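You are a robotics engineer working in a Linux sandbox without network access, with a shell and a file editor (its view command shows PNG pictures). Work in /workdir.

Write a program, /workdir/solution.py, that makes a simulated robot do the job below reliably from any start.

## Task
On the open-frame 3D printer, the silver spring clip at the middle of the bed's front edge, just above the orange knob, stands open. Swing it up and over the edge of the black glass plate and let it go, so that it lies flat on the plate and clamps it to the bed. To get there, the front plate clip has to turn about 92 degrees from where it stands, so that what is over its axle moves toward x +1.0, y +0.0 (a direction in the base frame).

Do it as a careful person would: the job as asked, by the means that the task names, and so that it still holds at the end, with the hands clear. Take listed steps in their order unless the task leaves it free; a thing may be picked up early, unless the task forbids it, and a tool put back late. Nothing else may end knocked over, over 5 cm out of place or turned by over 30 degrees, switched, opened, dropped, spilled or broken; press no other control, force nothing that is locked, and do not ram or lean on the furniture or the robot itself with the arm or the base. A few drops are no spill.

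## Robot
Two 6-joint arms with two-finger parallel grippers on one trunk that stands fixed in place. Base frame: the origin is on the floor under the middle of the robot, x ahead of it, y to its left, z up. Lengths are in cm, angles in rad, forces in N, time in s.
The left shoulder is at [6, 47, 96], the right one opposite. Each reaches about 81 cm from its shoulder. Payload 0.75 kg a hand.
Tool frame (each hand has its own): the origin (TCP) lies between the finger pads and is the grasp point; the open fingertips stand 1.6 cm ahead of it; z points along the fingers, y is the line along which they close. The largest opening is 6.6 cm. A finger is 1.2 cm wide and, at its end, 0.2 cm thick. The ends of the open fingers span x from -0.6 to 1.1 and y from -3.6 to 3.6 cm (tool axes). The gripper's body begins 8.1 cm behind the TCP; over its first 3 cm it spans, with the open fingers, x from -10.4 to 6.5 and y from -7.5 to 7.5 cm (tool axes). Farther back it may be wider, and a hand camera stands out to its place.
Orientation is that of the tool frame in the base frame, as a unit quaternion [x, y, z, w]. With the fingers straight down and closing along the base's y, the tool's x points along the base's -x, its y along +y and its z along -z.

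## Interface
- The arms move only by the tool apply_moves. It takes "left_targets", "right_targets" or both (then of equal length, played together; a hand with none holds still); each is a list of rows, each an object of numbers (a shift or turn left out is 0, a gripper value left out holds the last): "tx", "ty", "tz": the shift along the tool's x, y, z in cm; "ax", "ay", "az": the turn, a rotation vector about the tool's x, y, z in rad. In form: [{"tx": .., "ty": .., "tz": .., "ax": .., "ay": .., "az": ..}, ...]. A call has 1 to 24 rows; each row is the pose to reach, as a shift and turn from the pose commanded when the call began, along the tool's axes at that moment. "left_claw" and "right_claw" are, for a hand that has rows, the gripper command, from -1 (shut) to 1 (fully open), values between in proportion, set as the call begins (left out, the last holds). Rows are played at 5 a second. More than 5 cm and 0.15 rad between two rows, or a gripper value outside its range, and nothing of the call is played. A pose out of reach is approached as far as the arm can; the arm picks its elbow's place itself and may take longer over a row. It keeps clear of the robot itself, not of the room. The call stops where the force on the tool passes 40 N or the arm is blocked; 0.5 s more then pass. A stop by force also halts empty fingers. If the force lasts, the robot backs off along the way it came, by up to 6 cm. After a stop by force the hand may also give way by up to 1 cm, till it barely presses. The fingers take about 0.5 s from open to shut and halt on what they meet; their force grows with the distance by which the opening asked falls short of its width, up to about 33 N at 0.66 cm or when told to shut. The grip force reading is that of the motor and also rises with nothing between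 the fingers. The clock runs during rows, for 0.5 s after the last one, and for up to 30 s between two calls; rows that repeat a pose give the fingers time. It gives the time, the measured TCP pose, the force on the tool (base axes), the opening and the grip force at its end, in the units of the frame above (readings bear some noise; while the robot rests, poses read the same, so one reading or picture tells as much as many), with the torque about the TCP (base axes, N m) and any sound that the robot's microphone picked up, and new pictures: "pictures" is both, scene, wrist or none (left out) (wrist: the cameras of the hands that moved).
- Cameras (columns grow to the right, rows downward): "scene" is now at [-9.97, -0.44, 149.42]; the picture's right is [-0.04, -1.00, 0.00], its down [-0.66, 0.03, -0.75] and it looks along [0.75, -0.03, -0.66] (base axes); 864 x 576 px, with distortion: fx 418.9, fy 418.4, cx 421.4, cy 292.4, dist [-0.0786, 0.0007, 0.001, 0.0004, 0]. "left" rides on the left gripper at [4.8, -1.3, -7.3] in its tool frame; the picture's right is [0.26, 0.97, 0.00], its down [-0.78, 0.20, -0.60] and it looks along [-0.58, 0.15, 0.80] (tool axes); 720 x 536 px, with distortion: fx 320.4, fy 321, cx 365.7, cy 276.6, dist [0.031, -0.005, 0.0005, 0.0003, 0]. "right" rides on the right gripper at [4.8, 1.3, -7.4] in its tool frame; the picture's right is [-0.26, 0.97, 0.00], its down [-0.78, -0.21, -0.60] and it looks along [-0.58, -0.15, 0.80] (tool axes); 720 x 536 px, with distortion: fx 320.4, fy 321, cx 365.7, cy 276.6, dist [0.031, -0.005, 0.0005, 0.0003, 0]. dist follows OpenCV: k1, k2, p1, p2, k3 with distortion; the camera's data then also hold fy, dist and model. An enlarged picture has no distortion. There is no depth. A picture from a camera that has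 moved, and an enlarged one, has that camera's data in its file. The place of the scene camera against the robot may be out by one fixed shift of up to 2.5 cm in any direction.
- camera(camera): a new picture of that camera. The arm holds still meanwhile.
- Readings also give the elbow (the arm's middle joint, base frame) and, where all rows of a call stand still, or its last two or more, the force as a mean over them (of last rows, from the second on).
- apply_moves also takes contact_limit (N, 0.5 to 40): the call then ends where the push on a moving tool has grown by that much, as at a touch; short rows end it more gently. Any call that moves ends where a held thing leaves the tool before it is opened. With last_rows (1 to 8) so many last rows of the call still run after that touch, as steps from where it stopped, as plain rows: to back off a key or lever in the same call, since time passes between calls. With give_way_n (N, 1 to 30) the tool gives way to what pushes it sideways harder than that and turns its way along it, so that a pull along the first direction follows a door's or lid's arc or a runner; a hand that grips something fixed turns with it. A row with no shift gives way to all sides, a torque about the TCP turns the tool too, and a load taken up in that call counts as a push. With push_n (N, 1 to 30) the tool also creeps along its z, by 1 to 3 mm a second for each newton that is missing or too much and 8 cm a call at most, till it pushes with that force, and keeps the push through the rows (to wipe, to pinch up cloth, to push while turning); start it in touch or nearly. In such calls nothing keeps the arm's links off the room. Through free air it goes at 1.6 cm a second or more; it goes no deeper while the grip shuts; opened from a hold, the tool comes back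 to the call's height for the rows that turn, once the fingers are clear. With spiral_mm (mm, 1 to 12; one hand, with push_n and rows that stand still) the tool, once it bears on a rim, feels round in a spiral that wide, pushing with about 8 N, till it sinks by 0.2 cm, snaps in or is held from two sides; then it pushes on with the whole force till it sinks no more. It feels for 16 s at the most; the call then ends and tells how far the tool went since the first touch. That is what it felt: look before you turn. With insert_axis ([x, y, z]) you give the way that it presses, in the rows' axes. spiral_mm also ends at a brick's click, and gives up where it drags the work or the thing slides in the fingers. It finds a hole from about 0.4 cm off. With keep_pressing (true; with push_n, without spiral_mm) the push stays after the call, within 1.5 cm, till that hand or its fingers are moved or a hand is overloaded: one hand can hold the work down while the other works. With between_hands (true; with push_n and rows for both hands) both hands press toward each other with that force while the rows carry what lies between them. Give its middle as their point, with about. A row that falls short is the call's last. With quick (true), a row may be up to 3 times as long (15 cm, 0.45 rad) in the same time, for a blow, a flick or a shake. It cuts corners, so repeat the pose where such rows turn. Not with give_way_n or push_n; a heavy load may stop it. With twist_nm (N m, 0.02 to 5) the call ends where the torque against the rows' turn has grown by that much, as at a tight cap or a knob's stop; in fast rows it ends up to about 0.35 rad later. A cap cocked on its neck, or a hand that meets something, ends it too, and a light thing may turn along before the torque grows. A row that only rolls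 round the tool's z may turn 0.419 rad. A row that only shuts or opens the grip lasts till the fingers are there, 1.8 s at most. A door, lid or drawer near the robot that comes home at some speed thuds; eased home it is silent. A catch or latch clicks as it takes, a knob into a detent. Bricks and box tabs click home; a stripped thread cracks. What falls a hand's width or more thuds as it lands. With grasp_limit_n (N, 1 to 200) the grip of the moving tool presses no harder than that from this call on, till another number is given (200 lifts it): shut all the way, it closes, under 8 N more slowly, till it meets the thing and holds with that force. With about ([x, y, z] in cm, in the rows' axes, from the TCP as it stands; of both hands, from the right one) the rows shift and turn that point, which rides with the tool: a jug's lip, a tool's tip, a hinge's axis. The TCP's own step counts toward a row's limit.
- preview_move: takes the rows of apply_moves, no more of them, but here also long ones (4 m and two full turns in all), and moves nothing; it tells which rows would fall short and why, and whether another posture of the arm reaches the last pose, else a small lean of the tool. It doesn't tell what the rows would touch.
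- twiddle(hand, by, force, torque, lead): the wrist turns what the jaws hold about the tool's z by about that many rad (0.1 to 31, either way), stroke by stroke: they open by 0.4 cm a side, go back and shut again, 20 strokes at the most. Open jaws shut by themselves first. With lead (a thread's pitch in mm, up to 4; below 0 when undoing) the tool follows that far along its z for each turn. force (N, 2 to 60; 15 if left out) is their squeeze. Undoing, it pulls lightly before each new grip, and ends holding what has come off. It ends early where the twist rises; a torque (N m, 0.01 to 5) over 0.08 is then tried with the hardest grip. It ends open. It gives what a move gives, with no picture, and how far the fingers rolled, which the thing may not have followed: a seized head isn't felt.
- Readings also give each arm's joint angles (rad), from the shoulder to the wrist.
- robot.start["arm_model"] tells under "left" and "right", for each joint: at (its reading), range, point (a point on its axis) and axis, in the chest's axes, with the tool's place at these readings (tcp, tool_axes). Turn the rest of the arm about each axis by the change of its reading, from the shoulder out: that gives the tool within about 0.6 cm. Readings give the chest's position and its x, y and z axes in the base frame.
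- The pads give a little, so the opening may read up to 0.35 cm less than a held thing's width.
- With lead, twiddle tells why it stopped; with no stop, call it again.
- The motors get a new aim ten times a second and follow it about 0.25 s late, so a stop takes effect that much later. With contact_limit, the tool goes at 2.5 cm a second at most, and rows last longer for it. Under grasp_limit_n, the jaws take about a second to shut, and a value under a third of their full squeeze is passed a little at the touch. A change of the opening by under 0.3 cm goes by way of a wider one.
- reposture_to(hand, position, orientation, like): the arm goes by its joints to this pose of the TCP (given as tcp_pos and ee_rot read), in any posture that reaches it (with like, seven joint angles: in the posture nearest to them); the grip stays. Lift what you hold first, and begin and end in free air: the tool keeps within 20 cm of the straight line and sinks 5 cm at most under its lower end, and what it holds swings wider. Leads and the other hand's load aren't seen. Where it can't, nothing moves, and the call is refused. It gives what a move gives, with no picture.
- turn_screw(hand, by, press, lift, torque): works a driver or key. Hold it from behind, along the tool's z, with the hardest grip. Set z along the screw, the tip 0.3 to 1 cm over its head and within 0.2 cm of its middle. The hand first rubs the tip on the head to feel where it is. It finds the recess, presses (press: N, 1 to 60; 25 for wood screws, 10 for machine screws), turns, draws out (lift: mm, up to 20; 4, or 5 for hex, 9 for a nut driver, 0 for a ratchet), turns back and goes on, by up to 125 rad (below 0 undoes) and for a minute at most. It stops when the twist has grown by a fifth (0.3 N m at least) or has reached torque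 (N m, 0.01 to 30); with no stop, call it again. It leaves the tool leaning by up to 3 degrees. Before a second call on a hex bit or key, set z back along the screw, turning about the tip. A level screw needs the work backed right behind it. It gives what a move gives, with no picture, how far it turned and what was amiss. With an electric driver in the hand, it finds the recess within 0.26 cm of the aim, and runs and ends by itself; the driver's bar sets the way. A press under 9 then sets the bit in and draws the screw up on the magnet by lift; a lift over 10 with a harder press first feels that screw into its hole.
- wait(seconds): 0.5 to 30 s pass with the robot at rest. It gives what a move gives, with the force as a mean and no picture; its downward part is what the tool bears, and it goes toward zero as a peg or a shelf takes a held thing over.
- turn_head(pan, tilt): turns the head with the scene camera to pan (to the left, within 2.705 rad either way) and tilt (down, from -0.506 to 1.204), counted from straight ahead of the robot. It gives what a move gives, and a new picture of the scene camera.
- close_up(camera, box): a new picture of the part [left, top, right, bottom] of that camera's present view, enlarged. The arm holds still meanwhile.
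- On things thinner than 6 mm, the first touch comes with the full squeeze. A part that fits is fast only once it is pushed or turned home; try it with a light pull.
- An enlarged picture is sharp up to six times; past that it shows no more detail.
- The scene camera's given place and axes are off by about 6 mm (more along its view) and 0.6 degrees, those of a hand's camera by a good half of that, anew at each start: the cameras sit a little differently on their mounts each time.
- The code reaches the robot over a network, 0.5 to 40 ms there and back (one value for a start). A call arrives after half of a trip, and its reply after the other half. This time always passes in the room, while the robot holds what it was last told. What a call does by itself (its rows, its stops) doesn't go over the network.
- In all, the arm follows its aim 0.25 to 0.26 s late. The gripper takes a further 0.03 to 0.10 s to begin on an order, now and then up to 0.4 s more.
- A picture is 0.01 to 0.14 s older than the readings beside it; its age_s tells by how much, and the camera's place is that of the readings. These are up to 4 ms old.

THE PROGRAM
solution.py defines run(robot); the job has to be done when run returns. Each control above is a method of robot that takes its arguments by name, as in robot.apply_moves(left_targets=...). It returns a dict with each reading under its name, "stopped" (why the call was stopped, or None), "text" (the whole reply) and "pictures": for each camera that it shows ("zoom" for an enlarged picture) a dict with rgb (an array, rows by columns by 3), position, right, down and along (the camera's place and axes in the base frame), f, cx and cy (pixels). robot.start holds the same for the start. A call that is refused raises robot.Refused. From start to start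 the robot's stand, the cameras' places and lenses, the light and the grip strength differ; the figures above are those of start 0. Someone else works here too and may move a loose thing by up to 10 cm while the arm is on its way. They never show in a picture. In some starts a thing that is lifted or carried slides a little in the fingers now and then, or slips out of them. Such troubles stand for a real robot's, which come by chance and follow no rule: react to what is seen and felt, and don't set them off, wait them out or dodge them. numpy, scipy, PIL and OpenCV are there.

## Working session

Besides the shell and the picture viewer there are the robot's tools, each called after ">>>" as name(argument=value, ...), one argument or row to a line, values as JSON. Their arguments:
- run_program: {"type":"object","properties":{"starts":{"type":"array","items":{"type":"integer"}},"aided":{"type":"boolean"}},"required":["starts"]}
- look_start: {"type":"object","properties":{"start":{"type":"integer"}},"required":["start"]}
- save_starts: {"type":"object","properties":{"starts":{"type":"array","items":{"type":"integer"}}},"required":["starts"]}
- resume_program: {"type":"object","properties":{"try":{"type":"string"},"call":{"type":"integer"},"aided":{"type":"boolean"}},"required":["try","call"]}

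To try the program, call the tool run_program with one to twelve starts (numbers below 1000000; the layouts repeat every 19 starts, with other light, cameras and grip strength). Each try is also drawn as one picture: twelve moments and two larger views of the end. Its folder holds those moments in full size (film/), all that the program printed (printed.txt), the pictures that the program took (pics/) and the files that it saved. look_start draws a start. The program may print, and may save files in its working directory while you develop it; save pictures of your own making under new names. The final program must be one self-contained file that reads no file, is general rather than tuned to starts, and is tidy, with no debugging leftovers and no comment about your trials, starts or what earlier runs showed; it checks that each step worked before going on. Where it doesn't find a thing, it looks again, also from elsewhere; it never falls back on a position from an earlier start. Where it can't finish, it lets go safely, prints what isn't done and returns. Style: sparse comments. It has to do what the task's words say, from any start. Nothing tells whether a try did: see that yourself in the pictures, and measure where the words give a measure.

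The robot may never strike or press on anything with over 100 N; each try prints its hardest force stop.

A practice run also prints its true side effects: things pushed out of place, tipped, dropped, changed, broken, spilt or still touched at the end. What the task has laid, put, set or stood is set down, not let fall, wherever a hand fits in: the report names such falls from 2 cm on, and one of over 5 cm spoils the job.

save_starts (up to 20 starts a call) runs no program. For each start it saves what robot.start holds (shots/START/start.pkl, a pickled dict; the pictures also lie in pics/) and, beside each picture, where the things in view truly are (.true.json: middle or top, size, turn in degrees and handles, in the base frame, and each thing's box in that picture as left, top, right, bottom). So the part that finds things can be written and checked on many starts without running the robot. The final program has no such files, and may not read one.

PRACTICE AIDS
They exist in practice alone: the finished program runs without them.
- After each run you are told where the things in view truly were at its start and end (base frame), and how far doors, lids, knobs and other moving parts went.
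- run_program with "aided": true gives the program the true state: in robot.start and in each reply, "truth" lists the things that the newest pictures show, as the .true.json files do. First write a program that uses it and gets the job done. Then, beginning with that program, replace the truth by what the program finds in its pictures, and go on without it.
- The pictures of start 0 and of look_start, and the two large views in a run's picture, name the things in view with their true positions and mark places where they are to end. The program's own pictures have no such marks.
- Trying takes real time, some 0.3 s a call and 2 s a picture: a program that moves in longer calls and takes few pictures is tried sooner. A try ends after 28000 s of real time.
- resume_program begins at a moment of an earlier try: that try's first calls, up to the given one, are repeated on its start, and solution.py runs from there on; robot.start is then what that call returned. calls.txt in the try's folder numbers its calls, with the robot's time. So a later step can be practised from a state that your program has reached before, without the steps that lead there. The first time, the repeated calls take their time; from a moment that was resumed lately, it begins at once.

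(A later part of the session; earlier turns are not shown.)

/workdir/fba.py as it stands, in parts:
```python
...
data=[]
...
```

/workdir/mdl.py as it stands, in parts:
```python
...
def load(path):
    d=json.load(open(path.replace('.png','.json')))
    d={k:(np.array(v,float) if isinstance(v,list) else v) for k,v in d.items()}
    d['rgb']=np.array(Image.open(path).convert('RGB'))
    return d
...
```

```bash
cd /workdir && ls && cat lib.py && cat body.py
```

```text
ba.pkl
ba.py
body.py
crop.py
fba.pkl
fba.py
fits.pkl
lib.py
lst.py
m.png
m_scene.png
mba.py
mdl.py
mont.py
o.txt
pics
runs
shots
solution.py
start0
t1.py
t2.py
upd.py
vis.py
import numpy as np, cv2
from scipy.spatial.transform import Rotation as Rot

def pose(r, hand):
    return np.array(r[hand+'_tcp_pos'], float), Rot.from_quat(r[hand+'_ee_rot']).as_matrix()

def project(pic, P):
    R=np.array([pic['right'],pic['down'],pic['along']],float)
    q=(np.atleast_2d(P)-pic['position'])@R.T
    K=np.array([[pic['f'],0,pic['cx']],[0,pic.get('fy',pic['f']),pic['cy']],[0,0,1.]])
    d=np.array(pic.get('dist',np.zeros(5)),float)
    return cv2.projectPoints(q,np.zeros(3),np.zeros(3),K,d)[0].reshape(-1,2)

def frame(z, x):
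    z=np.array(z,float); z/=np.linalg.norm(z)
    x=np.array(x,float); x=x-z*(x@z); x/=np.linalg.norm(x)
    return np.column_stack([x,np.cross(z,x),z])

class Arm:
    def __init__(s, robot, hand):
        s.robot=robot; s.hand=hand; s.r=robot.start
        s.p,s.R=pose(s.r,hand)
    def rows(s,p,R,step=4.0,turn=0.13):
        d=s.R.T@(np.array(p)-s.p); w=Rot.from_matrix(s.R.T@R).as_rotvec()
        n=int(max(1,np.ceil(np.linalg.norm(d)/step),np.ceil(np.linalg.norm(w)/turn)))
        return [dict(zip(('tx','ty','tz','ax','ay','az'),map(float,np.r_[d,w]*(k+1)/n))) for k in range(n)]
    def go(s,p,R=None,claw=None,step=4.0,hold=0,**kw):
        R=s.R if R is None else R
        rows=s.rows(p,R,step)
        if len(rows)+hold>24:
            s.go((s.p+p)/2,s.R@Rot.from_rotvec(Rot.from_matrix(s.R.T@R).as_rotvec()/2).as_matrix(),claw,step)
            return s.go(p,R,claw,step,hold,**kw)
        rows+=[rows[-1]]*hold
        a={s.hand+'_targets':rows}
        if claw is not None: a[s.hand+'_claw']=claw
        s.r=s.robot.apply_moves(**a,**kw)
        s.p,s.R=np.array(p,float),R
        pm,Rm=pose(s.r,s.hand)
        print('go',np.round(p,2),'->',pm,'rot err',np.round(np.degrees(Rot.from_matrix(Rm@R.T).as_rotvec()),1),'F',s.r[s.hand+'_force'],'w',s.r[s.hand+'_gripper_width'],s.r['stopped'])
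        return s.r

def zoom(robot,cam,P,k=6):
    pic=robot.camera(camera=cam)['pictures'][cam]
    u,v=project(pic,P)[0]
    h,w=pic['rgb'].shape[:2]
    u=np.clip(u,w/k/2,w-w/k/2); v=np.clip(v,h/k/2,h-h/k/2)
    return robot.close_up(camera=cam,box=[int(u-w/k/2),int(v-h/k/2),int(u+w/k/2),int(v+h/k/2)])
def aim(pitch,yaw):
    p,y=np.radians([pitch,yaw])
    return frame([np.cos(p)*np.cos(y),np.cos(p)*np.sin(y),-np.sin(p)],[0,0,-1])
def truth(r,name='front plate clip'):
    return next((t for t in r.get('truth',[]) if t['name']==name),None)
import pickle
def run(robot):
    P=np.array(truth(robot.start)['pivot'])
    data=[]
    def keep(tag,r,key='zoom'):
        c=truth(r); b=truth(r,'printer bed')
        data.append(dict(tag=tag,pic=r['pictures'][key],P=P,th=c and c['now'],bed=b and b['now'],r={k:v for k,v in a.r.items() if k not in('pictures','truth','text')}))
        print(tag,c and c['now'],b and b['now'])
    a=Arm(robot,'left')
    def head(tag):
        keep(tag,zoom(robot,'scene',P+[2,0,0],4))
    def look(tag): keep(tag,robot.close_up(camera='left',box=[200,30,560,298]))
    head('head')
    R=aim(45,-30)
    tip=lambda q,R=R:P+np.array(q)-R@[0.57,0,1.6]
    Rc=aim(75,-15)
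    a.go(tip([-24,8,12],Rc),Rc,hold=1)
    keep('open',robot.close_up(camera='left',box=[190,110,550,378]))
    a.go(a.p,claw=-1,hold=4)
    keep('shut',robot.close_up(camera='left',box=[190,110,550,378]))
    a.go(tip([-9,2,7]),R,hold=1); look('L1')
    a.go(tip([-5,0,2.5]),R,hold=1); look('L2')
    for q in ([-3,0,1.2],[-1.8,0,0.7],[-0.9,0,0.65],[-0.4,0,0.6],[0,0,0.55],[0.3,0,0.5],[0.6,0,0.5],[1.0,0,0.5]):
        a.go(a.p+(tip(q)-pose(a.r,'left')[0]),R,hold=1)
        look('push')
    a.go(a.p+[-0.5,0,3],hold=1); look('up')
    a.go(tip([-6,1,8]),hold=1); look('after')
    a.go(tip([-18,12,13]),hold=1); head('head2')
    pickle.dump(data,open('data.pkl','wb'))
```

```bash
cd /workdir && cat vis.py && cat t2.py && cat fba.py
```

```text
import cv2
import numpy as np
from scipy.ndimage import map_coordinates, gaussian_filter1d
from scipy.optimize import least_squares
from scipy.spatial.transform import Rotation as Rot

D=dict(u0=-0.100,u1=1.197,w0=0.231,w1=0.394,W=0.994,ta=26.775,tl=1.556,tt=0.201,tu=-0.011,tw=0.314,
       bx0=-0.308,bx1=0.277,BW=1.292,bz0=-0.661,bz1=0.099,ex=0.389,ez0=-0.521,ez1=-0.179,gz=0.187,
       ky=-0.608,kz=-3.462,kr=1.156,kx0=-0.703,kx1=0.935,kp=9.779,g0=1.990,gy=0.093,gs=2.0,
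       fx=0.51,fxu=-0.51,fz=1.6,ft=0.167,fl=0.2,fu=0.346,fo=0.447,fou=0.447,fi=0.09)

def turn(v): return Rot.from_rotvec(v).as_matrix()
def box(xs,ys,zs): return np.array([(x,y,z) for x in xs for y in ys for z in zs],float)
def swing(deg): return turn([0,-np.radians(deg),0])

def parts(angle,slide,D=D):
    leaf=box((D['u0'],D['u1']),(-D['W'],D['W']),(D['w0'],D['w1']))
    tab=box((-D['tl'],0),(-D['W'],D['W']),(-D['tt'],0))@swing(-D['ta']).T+[D['tu'],0,D['tw']]
    a=np.radians((60*np.arange(6)[:,None]+[-D['kp'],D['kp']]).ravel())
    knob=np.array([(x-slide,D['ky']+D['kr']*np.cos(b),D['kz']+D['kr']*np.sin(b)) for x in (D['kx0'],D['kx1']) for b in a])
    S=swing(angle).T
    lines=[[(D['ex'],-9,D['ez0']),(D['ex'],9,D['ez0'])],[(D['ex'],-9,D['ez1']),(D['ex'],9,D['ez1'])]]
    grid=[[(D['g0'],D['gy']+D['gs']*i,D['gz']),(D['g0']+8,D['gy']+D['gs']*i,D['gz'])] for i in range(-5,6)]
    grid+=[[(D['g0']+D['gs']*i,-10,D['gz']),(D['g0']+D['gs']*i,10,D['gz'])] for i in range(2)]
    return dict(leaf=leaf@S,tab=tab@S,bracket=box((D['bx0'],D['bx1']),(-D['BW'],D['BW']),(D['bz0'],D['bz1'])),knob=knob,
                rim=np.array(lines).reshape(-1,3),grid=np.array(grid).reshape(-1,3))

def fingers(width,D=D,L=5.0):
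    out={}
    for s in (-1,1):
        V=[]
        for l in (0,L):
            for x,fo in ((D['fx']+D['fl']*l,D['fo']),(D['fxu']-D['fu']*l,D['fou'])):
                V+=[(x,s*(width/2+D['fi']*l),D['fz']-l),(x,s*(width/2+D['ft']+fo*l),D['fz']-l)]
        out[s]=np.array(V)
    return out

class View:
    def __init__(s,pic):
        s.pic=pic
        rgb=cv2.GaussianBlur(pic['rgb'].astype(np.float32),(0,0),1.0)
        s.grey=np.log(rgb.mean(2)+15)
        s.orange=5*(rgb[...,0]-rgb[...,1])/(rgb[...,0]+rgb[...,1]+20)
        s.f=pic['f']; s.c=np.array([pic['cx'],pic['cy']]); s.size=np.array(rgb.shape[1::-1])
        s.R=Rot.from_matrix(np.array([pic['right'],pic['down'],pic['along']])).as_matrix()
        s.pos=np.array(pic['position'],float)
    def pix(s,q): return q[...,:2]/np.maximum(q[...,2:],0.5)*s.f+s.c

def outline(uv):
    h=cv2.convexHull(uv.astype(np.float32),returnPoints=False).ravel()
    return np.c_[h,np.roll(h,-1)]
def inside(p,uv,margin):
    e=outline(uv); a=uv[e[:,0]]; d=uv[e[:,1]]-a
    n=np.c_[d[:,1],-d[:,0]]/np.maximum(np.linalg.norm(d,axis=1),1e-9)[:,None]
    return (p@n.T-(a*n).sum(1)).max(1)<margin
def spread(view,uv,edges,cover,gap,z=None):
    I=[];S=[]
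    for i,j in edges:
        n=int(min(np.linalg.norm(uv[j]-uv[i])/gap+0.3,100))
        I+=[(i,j)]*n; S+=list((np.arange(n)+0.5)/max(n,1))
    I=np.array(I,int).reshape(-1,2); S=np.array(S)
    a,b=uv[I[:,0]],uv[I[:,1]]; p=a+(b-a)*S[:,None]
    ok=((p>8)&(p<view.size-8)).all(1)
    for c,m in cover: ok&=~inside(p,c,m)
    d=(b-a)/np.linalg.norm(b-a,axis=1)[:,None]
    if z is not None: S=S*z[I[:,0]]/(S*z[I[:,0]]+(1-S)*z[I[:,1]])
    return I[ok],S[ok],np.c_[d[:,1],-d[:,0]][ok]
def at(img,p): return map_coordinates(img,[p[...,1],p[...,0]],order=1,mode='nearest')
def response(img,p,n,reach,kind,w=1.5):
    k=np.arange(-reach-3,reach+3.01,0.5); t=np.c_[-n[:,1],n[:,0]]
    pr=sum(at(img,(p+o*t)[:,None]+n[:,None]*k[:,None]) for o in (-3,0,3))/3
    if kind=='line': return pr[:,6:-6]-np.maximum(pr[:,:-12],pr[:,12:])
    r=pr[:,3:-9]-pr[:,9:-3]
    return r if kind=='step' else np.where(r>0,r,-0.6*r)
def peak(r,reach,floor):
    k=np.arange(-reach,reach+.01,0.5)
    loc=np.zeros_like(r,bool); loc[:,1:-1]=(r[:,1:-1]>=r[:,:-2])&(r[:,1:-1]>r[:,2:])
    v=np.where(loc&(r>floor),np.sqrt(r.clip(0))*np.exp(-0.5*(k/(0.7*reach))**2),0)
    i=v.argmax(1).clip(1,len(k)-2); m=np.arange(len(r))
    a,b,c=r[m,i-1],r[m,i],r[m,i+1]
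    off=k[i]+0.25*(a-c)/np.minimum(a-2*b+c,-1e-6)
    ok=v.max(1)>0
    return np.where(ok,off,0),np.where(ok,b/(abs(b)+3*floor),0)

FLOOR=dict(step=0.12,either=0.12,line=0.04)
class Group:
    def __init__(s,name,view,img,kind,uv,z,edges,cover,gap=8):
        s.name,s.img,s.kind=name,img,kind
        s.I,s.S,s.n=spread(view,uv,edges,cover,gap)
        s.uv=uv
        z0,z1=z[s.I[:,0]],z[s.I[:,1]]
        s.S3=s.S*z0/(s.S*z0+(1-s.S)*z1)
        s.view=view
    def place(s,Q):
        return s.view.pix(Q[s.I[:,0]]+(Q[s.I[:,1]]-Q[s.I[:,0]])*s.S3[:,None])
    def profile(s,Q,reach):
        r=response(s.img,s.place(Q),s.n,reach,s.kind).clip(0)**2
        return r/(r+(2*FLOOR[s.kind])**2)

def align(shape,groups,x0,sigma,x=None,reaches=(40,10,4),tries=200):
    sigma=np.array(sigma,float); x=np.array(x0 if x is None else x,float)
    rng=np.random.default_rng(0)
    for reach in reaches:
        Q=shape(x); G=[g for g in groups(Q) if len(g.n)]
        if not G: return x,{}
        def lay(Q): return np.concatenate([(g.place(Q[g.name])*g.n).sum(1) for g in G])
        d0=lay(Q)
        J=np.column_stack([(lay(shape(x+0.01*e))-d0)/0.01 for e in np.diag(sigma)])
        E=np.vstack([g.profile(Q[g.name],reach) for g in G])
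        share=np.concatenate([np.full(len(g.n),min(1,(20/len(g.n))**0.5)) for g in G])
        prior=(x0-x)/sigma
        H=np.zeros((1,len(x)))
        if reach>15: H=np.vstack([H,rng.normal(size=(tries,len(x)))*rng.uniform(0.3,1.2,(tries,1))])
        rows=np.arange(len(E)); JJ=(J[:,:,None]*J[:,None]).reshape(len(J),-1)
        for s in [s for s in (9,6,4,2.5,1.5,1) if s<=reach/3.5]:
            A=gaussian_filter1d(E,2*s,mode='constant')*np.hypot(s,1.5)+0.15
            B=gaussian_filter1d(E,2*s,order=1,mode='constant')*np.hypot(s,1.5)*2
            for _ in range(3):
                k=(2*(H@J.T+reach)).clip(0,4*reach-1e-6); i=k.astype(int); f=k-i
                a=A[rows,i]*(1-f)+A[rows,i+1]*f; b=B[rows,i]*(1-f)+B[rows,i+1]*f
                w=share*(a-0.15)/a/(s*s+2)
                N=(w@JJ).reshape(-1,len(x),len(x))+np.eye(len(x))
                H=H+np.linalg.solve(N,((share*b/a)@J+prior-H)[...,None])[...,0]
        x=x+sigma*H[(np.log(a)@share-0.5*((H-prior)**2).sum(1)).argmax()]
    Q=shape(x)
    return x,{g.name:(g.profile(Q[g.name],1.5).max(1).mean(),len(g.n)) for g in groups(Q) if len(g.n)}

def printer_groups(view,Q,mask):
    U={k:view.pix(q) for k,q in Q.items()}
    cov=lambda *names:[(m,6) for m in mask]+[(U[k],3) for k in names]
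    G=lambda k,img,kind,edges,cover,gap=8:Group(k,view,img,kind,U[k],Q[k][:,2],edges,cover,gap)
    pairs=np.arange(len(U['grid'])).reshape(-1,2)
    d=U['rim'][1]-U['rim'][0]
    up=(U['rim'][2]-U['rim'][0])@[d[1],-d[0]]>0
    return [G('leaf',view.grey,'either',outline(U['leaf']),cov()+[(U['tab'],1)],6),
            G('tab',view.grey,'either',outline(U['tab']),cov()+[(U['leaf'],1)],6),
            G('bracket',view.grey,'either',outline(U['bracket']),cov('leaf','tab'),6),
            G('knob',view.orange,'step',outline(U['knob']),cov('leaf','tab')),
            G('rim',view.grey,'step',[(1,0),(2,3)] if up else [(0,1),(3,2)],cov('leaf','tab','bracket'),14),
            G('grid',view.grey,'line',pairs,cov('leaf','tab'),14)]

KNOB=np.array([0.3,-0.6,-3.6])
def placed(R,t,x,D=D):
    Rn=R@turn(x[:3]); tn=t+R@(KNOB+x[3:6])-Rn@KNOB
    return {k:v@Rn.T+tn for k,v in parts(x[6],x[7],D).items()},Rn,tn

def knobs(view,lo,hi):
    out=[]
    for level in np.median(view.orange)+np.array([0.55,0.8]):
        m=cv2.morphologyEx((view.orange>level).astype(np.uint8),cv2.MORPH_OPEN,np.ones((2,2) if lo>30 and view.f<500 else (5,5),np.uint8))
        for c in cv2.findContours(m,cv2.RETR_EXTERNAL,cv2.CHAIN_APPROX_SIMPLE)[0]:
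            h=cv2.convexHull(c); M=cv2.moments(h)
            if M['m00']<15: continue
            uv=np.array([M['m10'],M['m01']])/M['m00']
            _,wh,_=cv2.minAreaRect(h)
            if cv2.contourArea(c)<0.75*M['m00'] or max(wh)>1.8*min(wh): continue
            ray=np.r_[(uv-view.c)/view.f,1]
            V=(parts(0,0)['knob']-KNOB)@view.R.T
            depth=20.
            for _ in range(3):
                depth*=np.sqrt(cv2.contourArea(cv2.convexHull(view.pix(V+ray*depth).astype(np.float32)))/M['m00'])
            if lo<depth<hi and all(np.linalg.norm(uv-u)>0.3*min(wh) for u,_ in out): out.append((uv,ray*depth))
    return [q for _,q in out]

def scan_angle(view,R,t,slide,mask):
    out=[]
    angles=np.arange(-6,103,2.)
    for a in angles:
        Q={k:v@R.T+t for k,v in parts(a,slide).items()}
        G=[g for g in printer_groups(view,Q,mask)[:2] if len(g.n)]
        e=np.concatenate([g.profile(Q[g.name],1.5).max(1) for g in G]) if G else np.zeros(1)
        out.append(e.mean())
    return angles,np.array(out)

def overlay(view,Q,mask=(),size=(600,450)):
    im=(255*(view.pic['rgb']/255)**.6).astype(np.uint8)
    for g in printer_groups(view,Q,mask):
        for p in g.place(Q[g.name]): cv2.circle(im,tuple((p*16).astype(int)),24,(255,0,255) if g.name in('leaf','tab') else (0,255,0),-1,cv2.LINE_AA,4)
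    for uv in mask:
        for i,j in outline(uv): cv2.line(im,tuple(uv[i].astype(int)),tuple(uv[j].astype(int)),(0,255,255),1)
    return cv2.resize(im,size,interpolation=cv2.INTER_AREA)
from vis import *
import pickle,glob,time,sys
from PIL import Image
runs=sorted(glob.glob('runs/007_start*')); cal=pickle.load(open('fba.pkl','rb'))
def camtool(x):
    v=View(x['pic']); p=np.array(x['r']['left_tcp_pos']); R=Rot.from_quat(x['r']['left_ee_rot']).as_matrix()
    return v,v.R@R,v.R@(p-v.pos)
from lib import aim as A; aim=A(45,-30)
ims=[];out=[]
for k,r in enumerate(runs):
    d=pickle.load(open(r+'/data.pkl','rb')); c=cal[k]
    _,Rt,tt=camtool(d[2]); Rt=turn(c[:3])@Rt; tt=turn(c[:3])@(tt+c[3:])
    for i,x in enumerate(d):
        if x['tag']=='shut': continue
        v=View(x['pic']); head=x['tag'][:4]=='head'
        mask=[] if head else [v.pix(V@Rt.T+tt) for V in fingers(6.81 if i==1 else -0.26,D,6).values()]
        K=knobs(v,5,150); ex=v.R@(x['P']+KNOB-v.pos)
        if not K: print(r,i,'no knob'); continue
        q=min(K,key=lambda q:np.linalg.norm(q-ex))
        R=v.R; t=q-R@KNOB; t0=time.time()
        s=np.linalg.norm(q)*0.03; a=0.015 if head else 0.06
        sl=10-(x['bed'] or 10)
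        xx,sup=align(lambda x:placed(R,t,x)[0],lambda Q:printer_groups(v,Q,mask),np.r_[np.zeros(6),x['th'],sl],[a,a,a,s,s,s,5,0.2])
        Q,Rn,tn=placed(R,t,xx)
        tip=Rn.T@(Rt@[0.51,0,1.6]+tt-tn)
        out.append((r,i,Rn,tn,xx[6],xx[7],mask,x['th'],sl,sup))
        if 6<=i<=11: print(r[-7:],'th %.1f/%.1f sl %.2f/%.2f'%(xx[6],x['th'],xx[7],sl),np.round(tip,2),np.round(np.degrees(Rot.from_matrix(Rn.T@Rt@aim.T).as_rotvec()),1))
        if 0: print(r[-7:],i,x['tag'],len(K),np.round(np.degrees(xx[:3]),1),np.round(xx[3:6],2),'th %.1f/%.1f sl %.2f/%.2f'%(xx[6],x['th'],xx[7],sl),' '.join('%s %.2f'%(k[:2],a) for k,(a,n) in sup.items()),np.round(tip,2) if not head else np.round(v.pos+R.T@tn-x['P'],1),'%.2f'%(time.time()-t0))
        if k<3 and i in (0,3,7,14): ims.append(overlay(v,Q,mask,(480,360)))
pickle.dump(out,open('fits.pkl','wb'))
Image.fromarray(np.vstack([np.hstack(ims[i:i+4]) for i in range(0,12,4)])).save('m.png')
from vis import *
import vis,pickle,glob
from PIL import Image
runs=sorted(glob.glob('runs/007_start*'))
def camtool(x):
    v=View(x['pic']); p=np.array(x['r']['left_tcp_pos']); R=Rot.from_quat(x['r']['left_ee_rot']).as_matrix()
    return v,v.R@R,v.R@(p-v.pos)
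data=[]
for k,r in enumerate(runs):
    d=pickle.load(open(r+'/data.pkl','rb'))
    for x in d[1:3]:
        v,R,t=camtool(x); w=x['r']['left_gripper_width']
        data.append((k,v,R,t,w if w>1 else 0))
D.update(w_shut=-0.1,w_open=6.6,fo=0.42,fl=0.19,fi=0.05)
free='fx ft fl fu fo fi w_shut w_open'.split()
x0=np.r_[[D[k] for k in free],np.zeros(6*len(runs))]
def geo(x,item):
    k,v,R,t,w=item
    E=dict(D); E.update(zip(free,x)); E['fxu']=-E['fx']; c=x[len(free):].reshape(-1,6)[k]
    F=fingers(E['w_open'] if w else E['w_shut'],E,3.5)
    return [v.pix((V@R.T+t+c[3:])@turn(c[:3]).T) for V in F.values()]
x=x0.copy()
for reach in (30,30,20,12,8,5,4,3,3):
    obs=[]
    for item in data:
        U=geo(x,item); v=item[1]
        for a in (0,1):
            uv=U[a]; e=[(i,j) for i,j in outline(uv) if min(i,j)<4]
            if not item[4]: e=[(i,j) for i,j in e if (i,j) in((1,5),(5,1))]
            I,S,n=spread(v,uv,e,[(U[1-a],4)],8)
            p=uv[I[:,0]]+(uv[I[:,1]]-uv[I[:,0]])*S[:,None]
            off,w=peak(response(-v.grey,p,n,reach,'step'),reach,0.15)
            obs.append((item,a,I,S,n,p+n*off[:,None],w))
    def res(x):
        r=[];last=None
        for item,a,I,S,n,q,w in obs:
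            if item is not last: U=geo(x,item); last=item
            uv=U[a]; p=uv[I[:,0]]+(uv[I[:,1]]-uv[I[:,0]])*S[:,None]
            r.append(((p-q)*n).sum(1)*w)
        return np.r_[np.concatenate(r),(x-x0)[:len(free)]*3,((x-x0)[len(free):].reshape(-1,6)*[200,200,200,4,4,4]).ravel()]
    o=least_squares(res,x,loss='soft_l1',f_scale=max(0.7,reach/6),max_nfev=8); x=o.x
    print(reach,np.std(o.fun),np.median(abs(o.fun)))
print(dict(zip(free,np.round(x,3).tolist()))); print(np.round(x[len(free):].reshape(-1,6)*[57,57,57,1,1,1],2))
pickle.dump(x[len(free):].reshape(-1,6),open('fba.pkl','wb'))
ims=[]
for item in data[:6]:
    v=item[1]; im=(255*(v.pic['rgb']/255)**.6).astype(np.uint8)
    for uv in geo(x,item):
        for i,j in outline(uv): cv2.line(im,tuple(uv[i].astype(int)),tuple(uv[j].astype(int)),(0,255,0),1)
    ims.append(cv2.resize(im,(600,450),interpolation=cv2.INTER_AREA))
Image.fromarray(np.vstack([np.hstack(ims[0::2]),np.hstack(ims[1::2])])).save('m.png')
```

```bash
cd /workdir && python3 t2.py | head -20; python3 fba.py | tail -9; python3 - <<'E'
import pickle
s=pickle.load(open('shots/3/start.pkl','rb'))
print({k:(v if k not in('pictures','arm_model','text') else '..') for k,v in s.items()})
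for k,p in s['pictures'].items(): print(k,{a:(b if a!='rgb' else b.shape) for a,b in p.items()})
d=pickle.load(open('runs/007_start1/data.pkl','rb'))
for i in (0,1): print({a:(b if a!='rgb' else b.shape) for a,b in d[i]['pic'].items()})
E
```

```text
_start1 th 90.6/92.0 sl 0.03/0.00 [-1.52  0.25  0.44] [ 0.4 -0.  -1.8]
_start1 th 79.8/80.5 sl 0.04/0.00 [-0.42  0.2   0.64] [ 0.1 -0.3 -2. ]
_start1 th 60.6/60.4 sl 0.03/0.00 [-0.11  0.24  0.48] [ 0.1 -0.3 -2. ]
_start1 th 36.5/36.5 sl 0.03/0.01 [0.24 0.22 0.42] [-0.  -0.4 -2. ]
_start1 th -1.5/-1.5 sl 0.06/0.04 [0.81 0.4  0.38] [-0.  -0.6 -1.8]
_start1 th -1.5/-1.5 sl 0.06/0.04 [0.96 0.34 0.38] [-0.1 -0.8 -1.8]
start13 th 90.8/92.0 sl 0.04/0.00 [-1.23  0.38  0.15] [ 1.7  1.9 -1.1]
start13 th 73.0/73.7 sl 0.04/0.01 [-0.68  0.47  0.08] [ 1.6  1.9 -1.1]
start13 th 46.9/47.5 sl 0.07/0.04 [-0.18  0.45  0.12] [ 1.4  1.9 -1.3]
start13 th 47.2/47.6 sl 0.40/0.37 [-0.14  0.41  0.15] [ 1.2  1.7 -1.4]
start13 th 47.5/47.9 sl 0.78/0.75 [-0.14  0.4   0.15] [ 1.1  1.6 -1.5]
start13 th 62.2/48.1 sl 1.05/1.05 [-0.    0.4   0.09] [ 0.9  1.1 -1.8]
start16 th 91.1/92.0 sl 0.05/0.00 [-1.78 -0.41  0.84] [-0.9 -0.4 -0.9]
start16 th 91.4/92.0 sl 0.04/0.00 [-1.   -0.37  0.68] [-1.  -0.5 -0.9]
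start16 th 85.1/85.4 sl 0.05/0.00 [-0.52 -0.44  0.72] [-1.  -0.5 -0.9]
start16 th 60.9/60.8 sl 0.05/0.00 [-0.06 -0.36  0.67] [-1.1 -0.5 -1. ]
start16 th 48.2/48.7 sl 0.06/0.00 [ 0.16 -0.29  0.56] [-1.1 -0.4 -0.9]
start16 th -1.5/-1.5 sl 0.05/0.00 [ 0.5  -0.21  0.38] [-1.  -0.5 -0.8]
start17 th 91.5/92.0 sl -0.02/0.00 [-2.02 -0.63  0.59] [-2.4  0.4  2.8]
start17 th 90.8/92.0 sl -0.00/0.00 [-1.13 -0.58  0.65] [-2.5  0.4  2.8]
{'fx': 0.511, 'ft': 0.167, 'fl': 0.199, 'fu': 0.346, 'fo': 0.447, 'fi': 0.091, 'w_shut': -0.262, 'w_open': 6.814}
[[-0.93  0.03  0.23 -0.39 -0.34  0.23]
 [ 0.4   0.32  0.22  0.11  0.04 -0.06]
 [-0.17 -0.88 -0.21  0.44  0.08 -0.06]
 [ 0.25  0.28  0.39  0.3  -0.04 -0.18]
 [-0.33  0.13  0.29  0.01 -0.31 -0.  ]
 [ 0.26 -0.27  0.21  0.34 -0.19  0.18]
 [ 0.16 -0.04  0.07  0.25 -0.05  0.46]
 [-0.23  0.54  0.    0.02 -0.76  0.19]]
{'stopped': None, 'text': '..', 'clock': 0.0, 'left_tcp_pos': [26.19, 12.5, 116.79], 'left_ee_rot': [0.001, 1.0, 0.005, -0.003], 'left_force': [0.0, 0.3, -0.2], 'left_wrist_torque': [0.03, 0.04, 0.02], 'left_gripper_width': 6.6, 'left_gripper_force': 0.1, 'left_joint angles': [1.042, 0.253, 0.0, 0.862, 0.0, 2.039, 1.038], 'left_elbow': [12.61, 35.78, 123.7], 'right_tcp_pos': [26.86, -10.94, 116.76], 'right_ee_rot': [-0.001, 1.0, -0.006, -0.003], 'right_force': [-0.3, 0.0, -0.1], 'right_wrist_torque': [-0.03, 0.02, -0.04], 'right_gripper_width': 6.6, 'right_gripper_force': 0.1, 'right_joint angles': [1.045, 0.34, 0.0, 0.728, 0.0, 2.086, 1.044], 'right_elbow': [13.77, -33.49, 122.38], 'chest position': [0.01, 0.02, 96.02], 'chest axes': [[1.0, -0.0002, 0.0], [0.0002, 1.0, 0.0], [0.0, 0.0, 1.0]], 'head pan, tilt': [0.405, 0.911], 'pictures': '..', 'arm_model': '..'}
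scene {'position': array([-12.08,   3.71, 147.48]), 'right': array([ 0.3944, -0.9189,  0.    ]), 'down': array([-0.7264, -0.3118, -0.6125]), 'along': array([ 0.5629,  0.2416, -0.7905]), 'f': 455.8, 'cx': 421.4, 'cy': 292.4, 'fy': 455.2, 'dist': array([-0.0786,  0.0007,  0.001 ,  0.0004,  0.    ]), 'model': 'radial', 'age_s': 0.026, 'rgb': (576, 864, 3)}
right {'position': array([ 22.07,  -9.51, 124.14]), 'right': array([ 0.2543,  0.9671, -0.0128]), 'down': array([ 0.7796, -0.1971,  0.5945]), 'along': array([ 0.5723, -0.1612, -0.804 ]), 'f': 320.4, 'cx': 365.7, 'cy': 276.6, 'fy': 321.0, 'dist': array([ 0.031 , -0.005 ,  0.0005,  0.0003,  0.    ]), 'model': 'radial', 'age_s': 0.053, 'rgb': (536, 720, 3)}
left {'position': array([ 21.35,  11.19, 124.25]), 'right': array([-0.254 ,  0.9672,  0.0108]), 'down': array([0.7791, 0.198 , 0.5948]), 'along': array([ 0.5731,  0.1595, -0.8038]), 'f': 320.4, 'cx': 365.7, 'cy': 276.6, 'fy': 321.0, 'dist': array([ 0.031 , -0.005 ,  0.0005,  0.0003,  0.    ]), 'model': 'radial', 'age_s': 0.028, 'rgb': (536, 720, 3)}
{'position': array([-11.27,   2.85, 148.07]), 'right': array([ 0.29 , -0.957,  0.   ]), 'down': array([-0.7185, -0.2177, -0.6606]), 'along': array([ 0.6322,  0.1916, -0.7508]), 'f': 1779.4, 'cx': -7.9, 'cy': 760.8, 'age_s': 0.017, 'rgb': (576, 864, 3)}
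{'position': array([ 26.7 ,  12.84, 122.02]), 'right': array([ 0.0093,  0.9979, -0.0644]), 'down': array([0.6303, 0.0441, 0.7751]), 'along': array([ 0.7762, -0.0478, -0.6286]), 'f': 646.6, 'cx': 351.6, 'cy': 334.7, 'age_s': 0.023, 'rgb': (540, 720, 3)}
```

View /workdir/m.png

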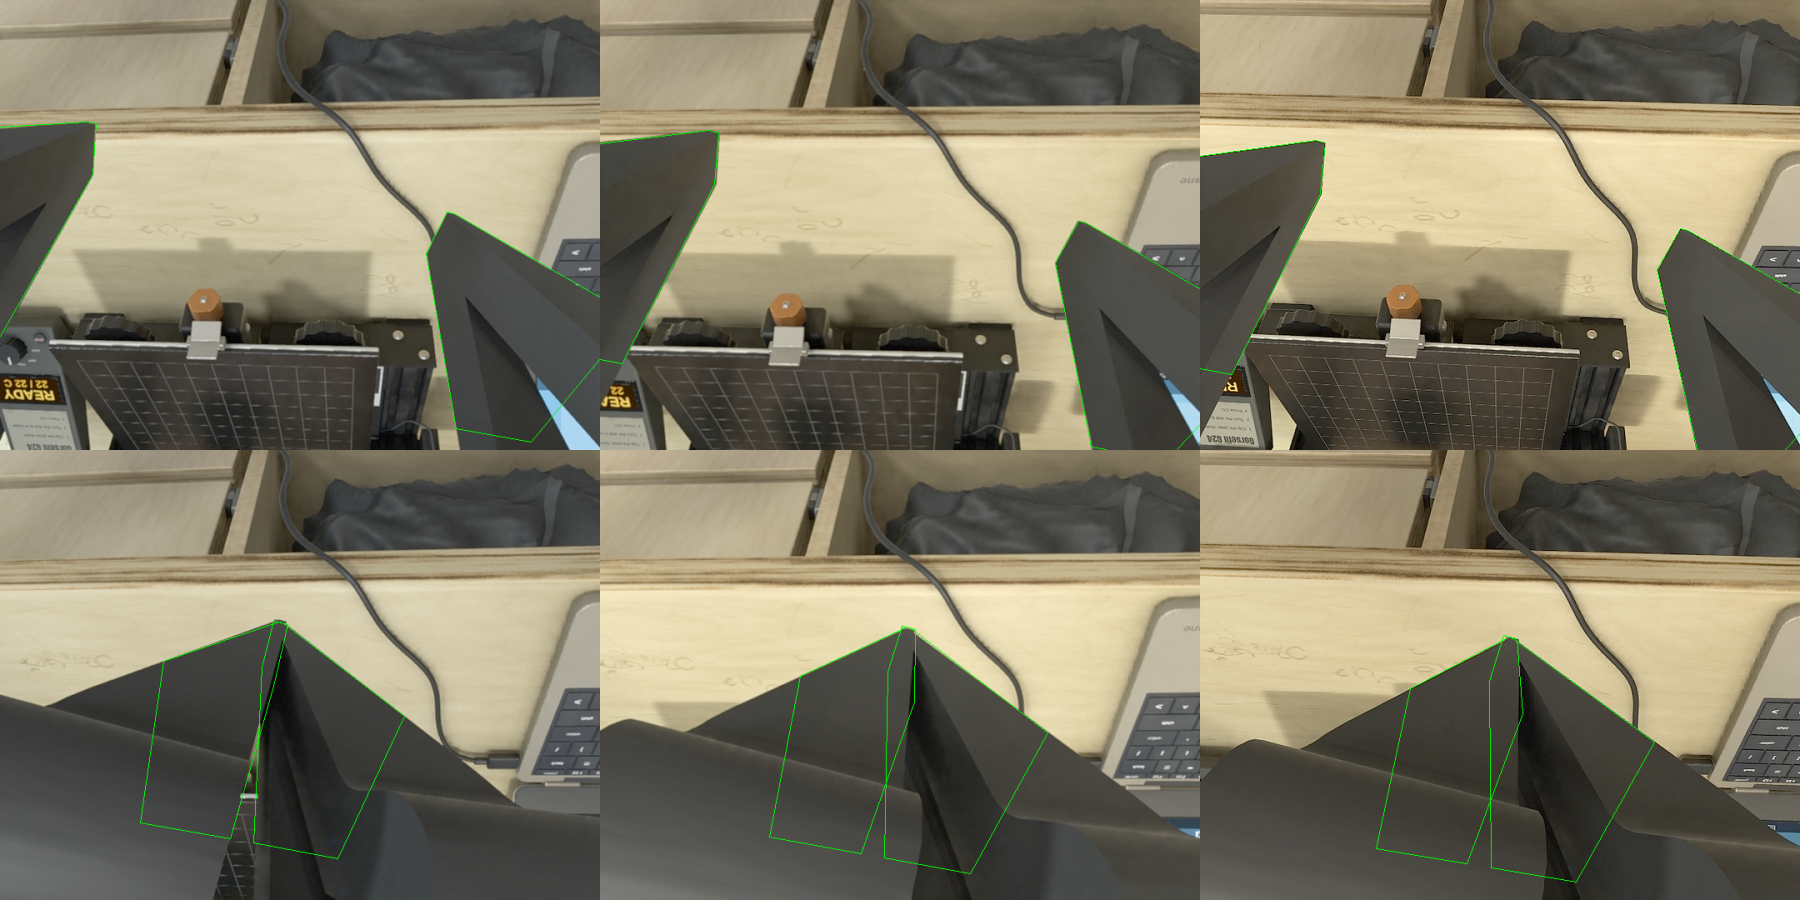

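```bash
cd /workdir && python3 t2.py >/dev/null; cp m.png m1.png; python3 - <<'E'
import pickle,numpy as np,cv2
from PIL import Image
ims=[]
for k in range(12):
    s=pickle.load(open(f'shots/{k}/start.pkl','rb'))
    ims.append(cv2.resize(s['pictures']['scene']['rgb'],(480,320),interpolation=cv2.INTER_AREA))
Image.fromarray(np.vstack([np.hstack(ims[i:i+4]) for i in range(0,12,4)])).save('m2.png')
E
```

```text
(no output)
```

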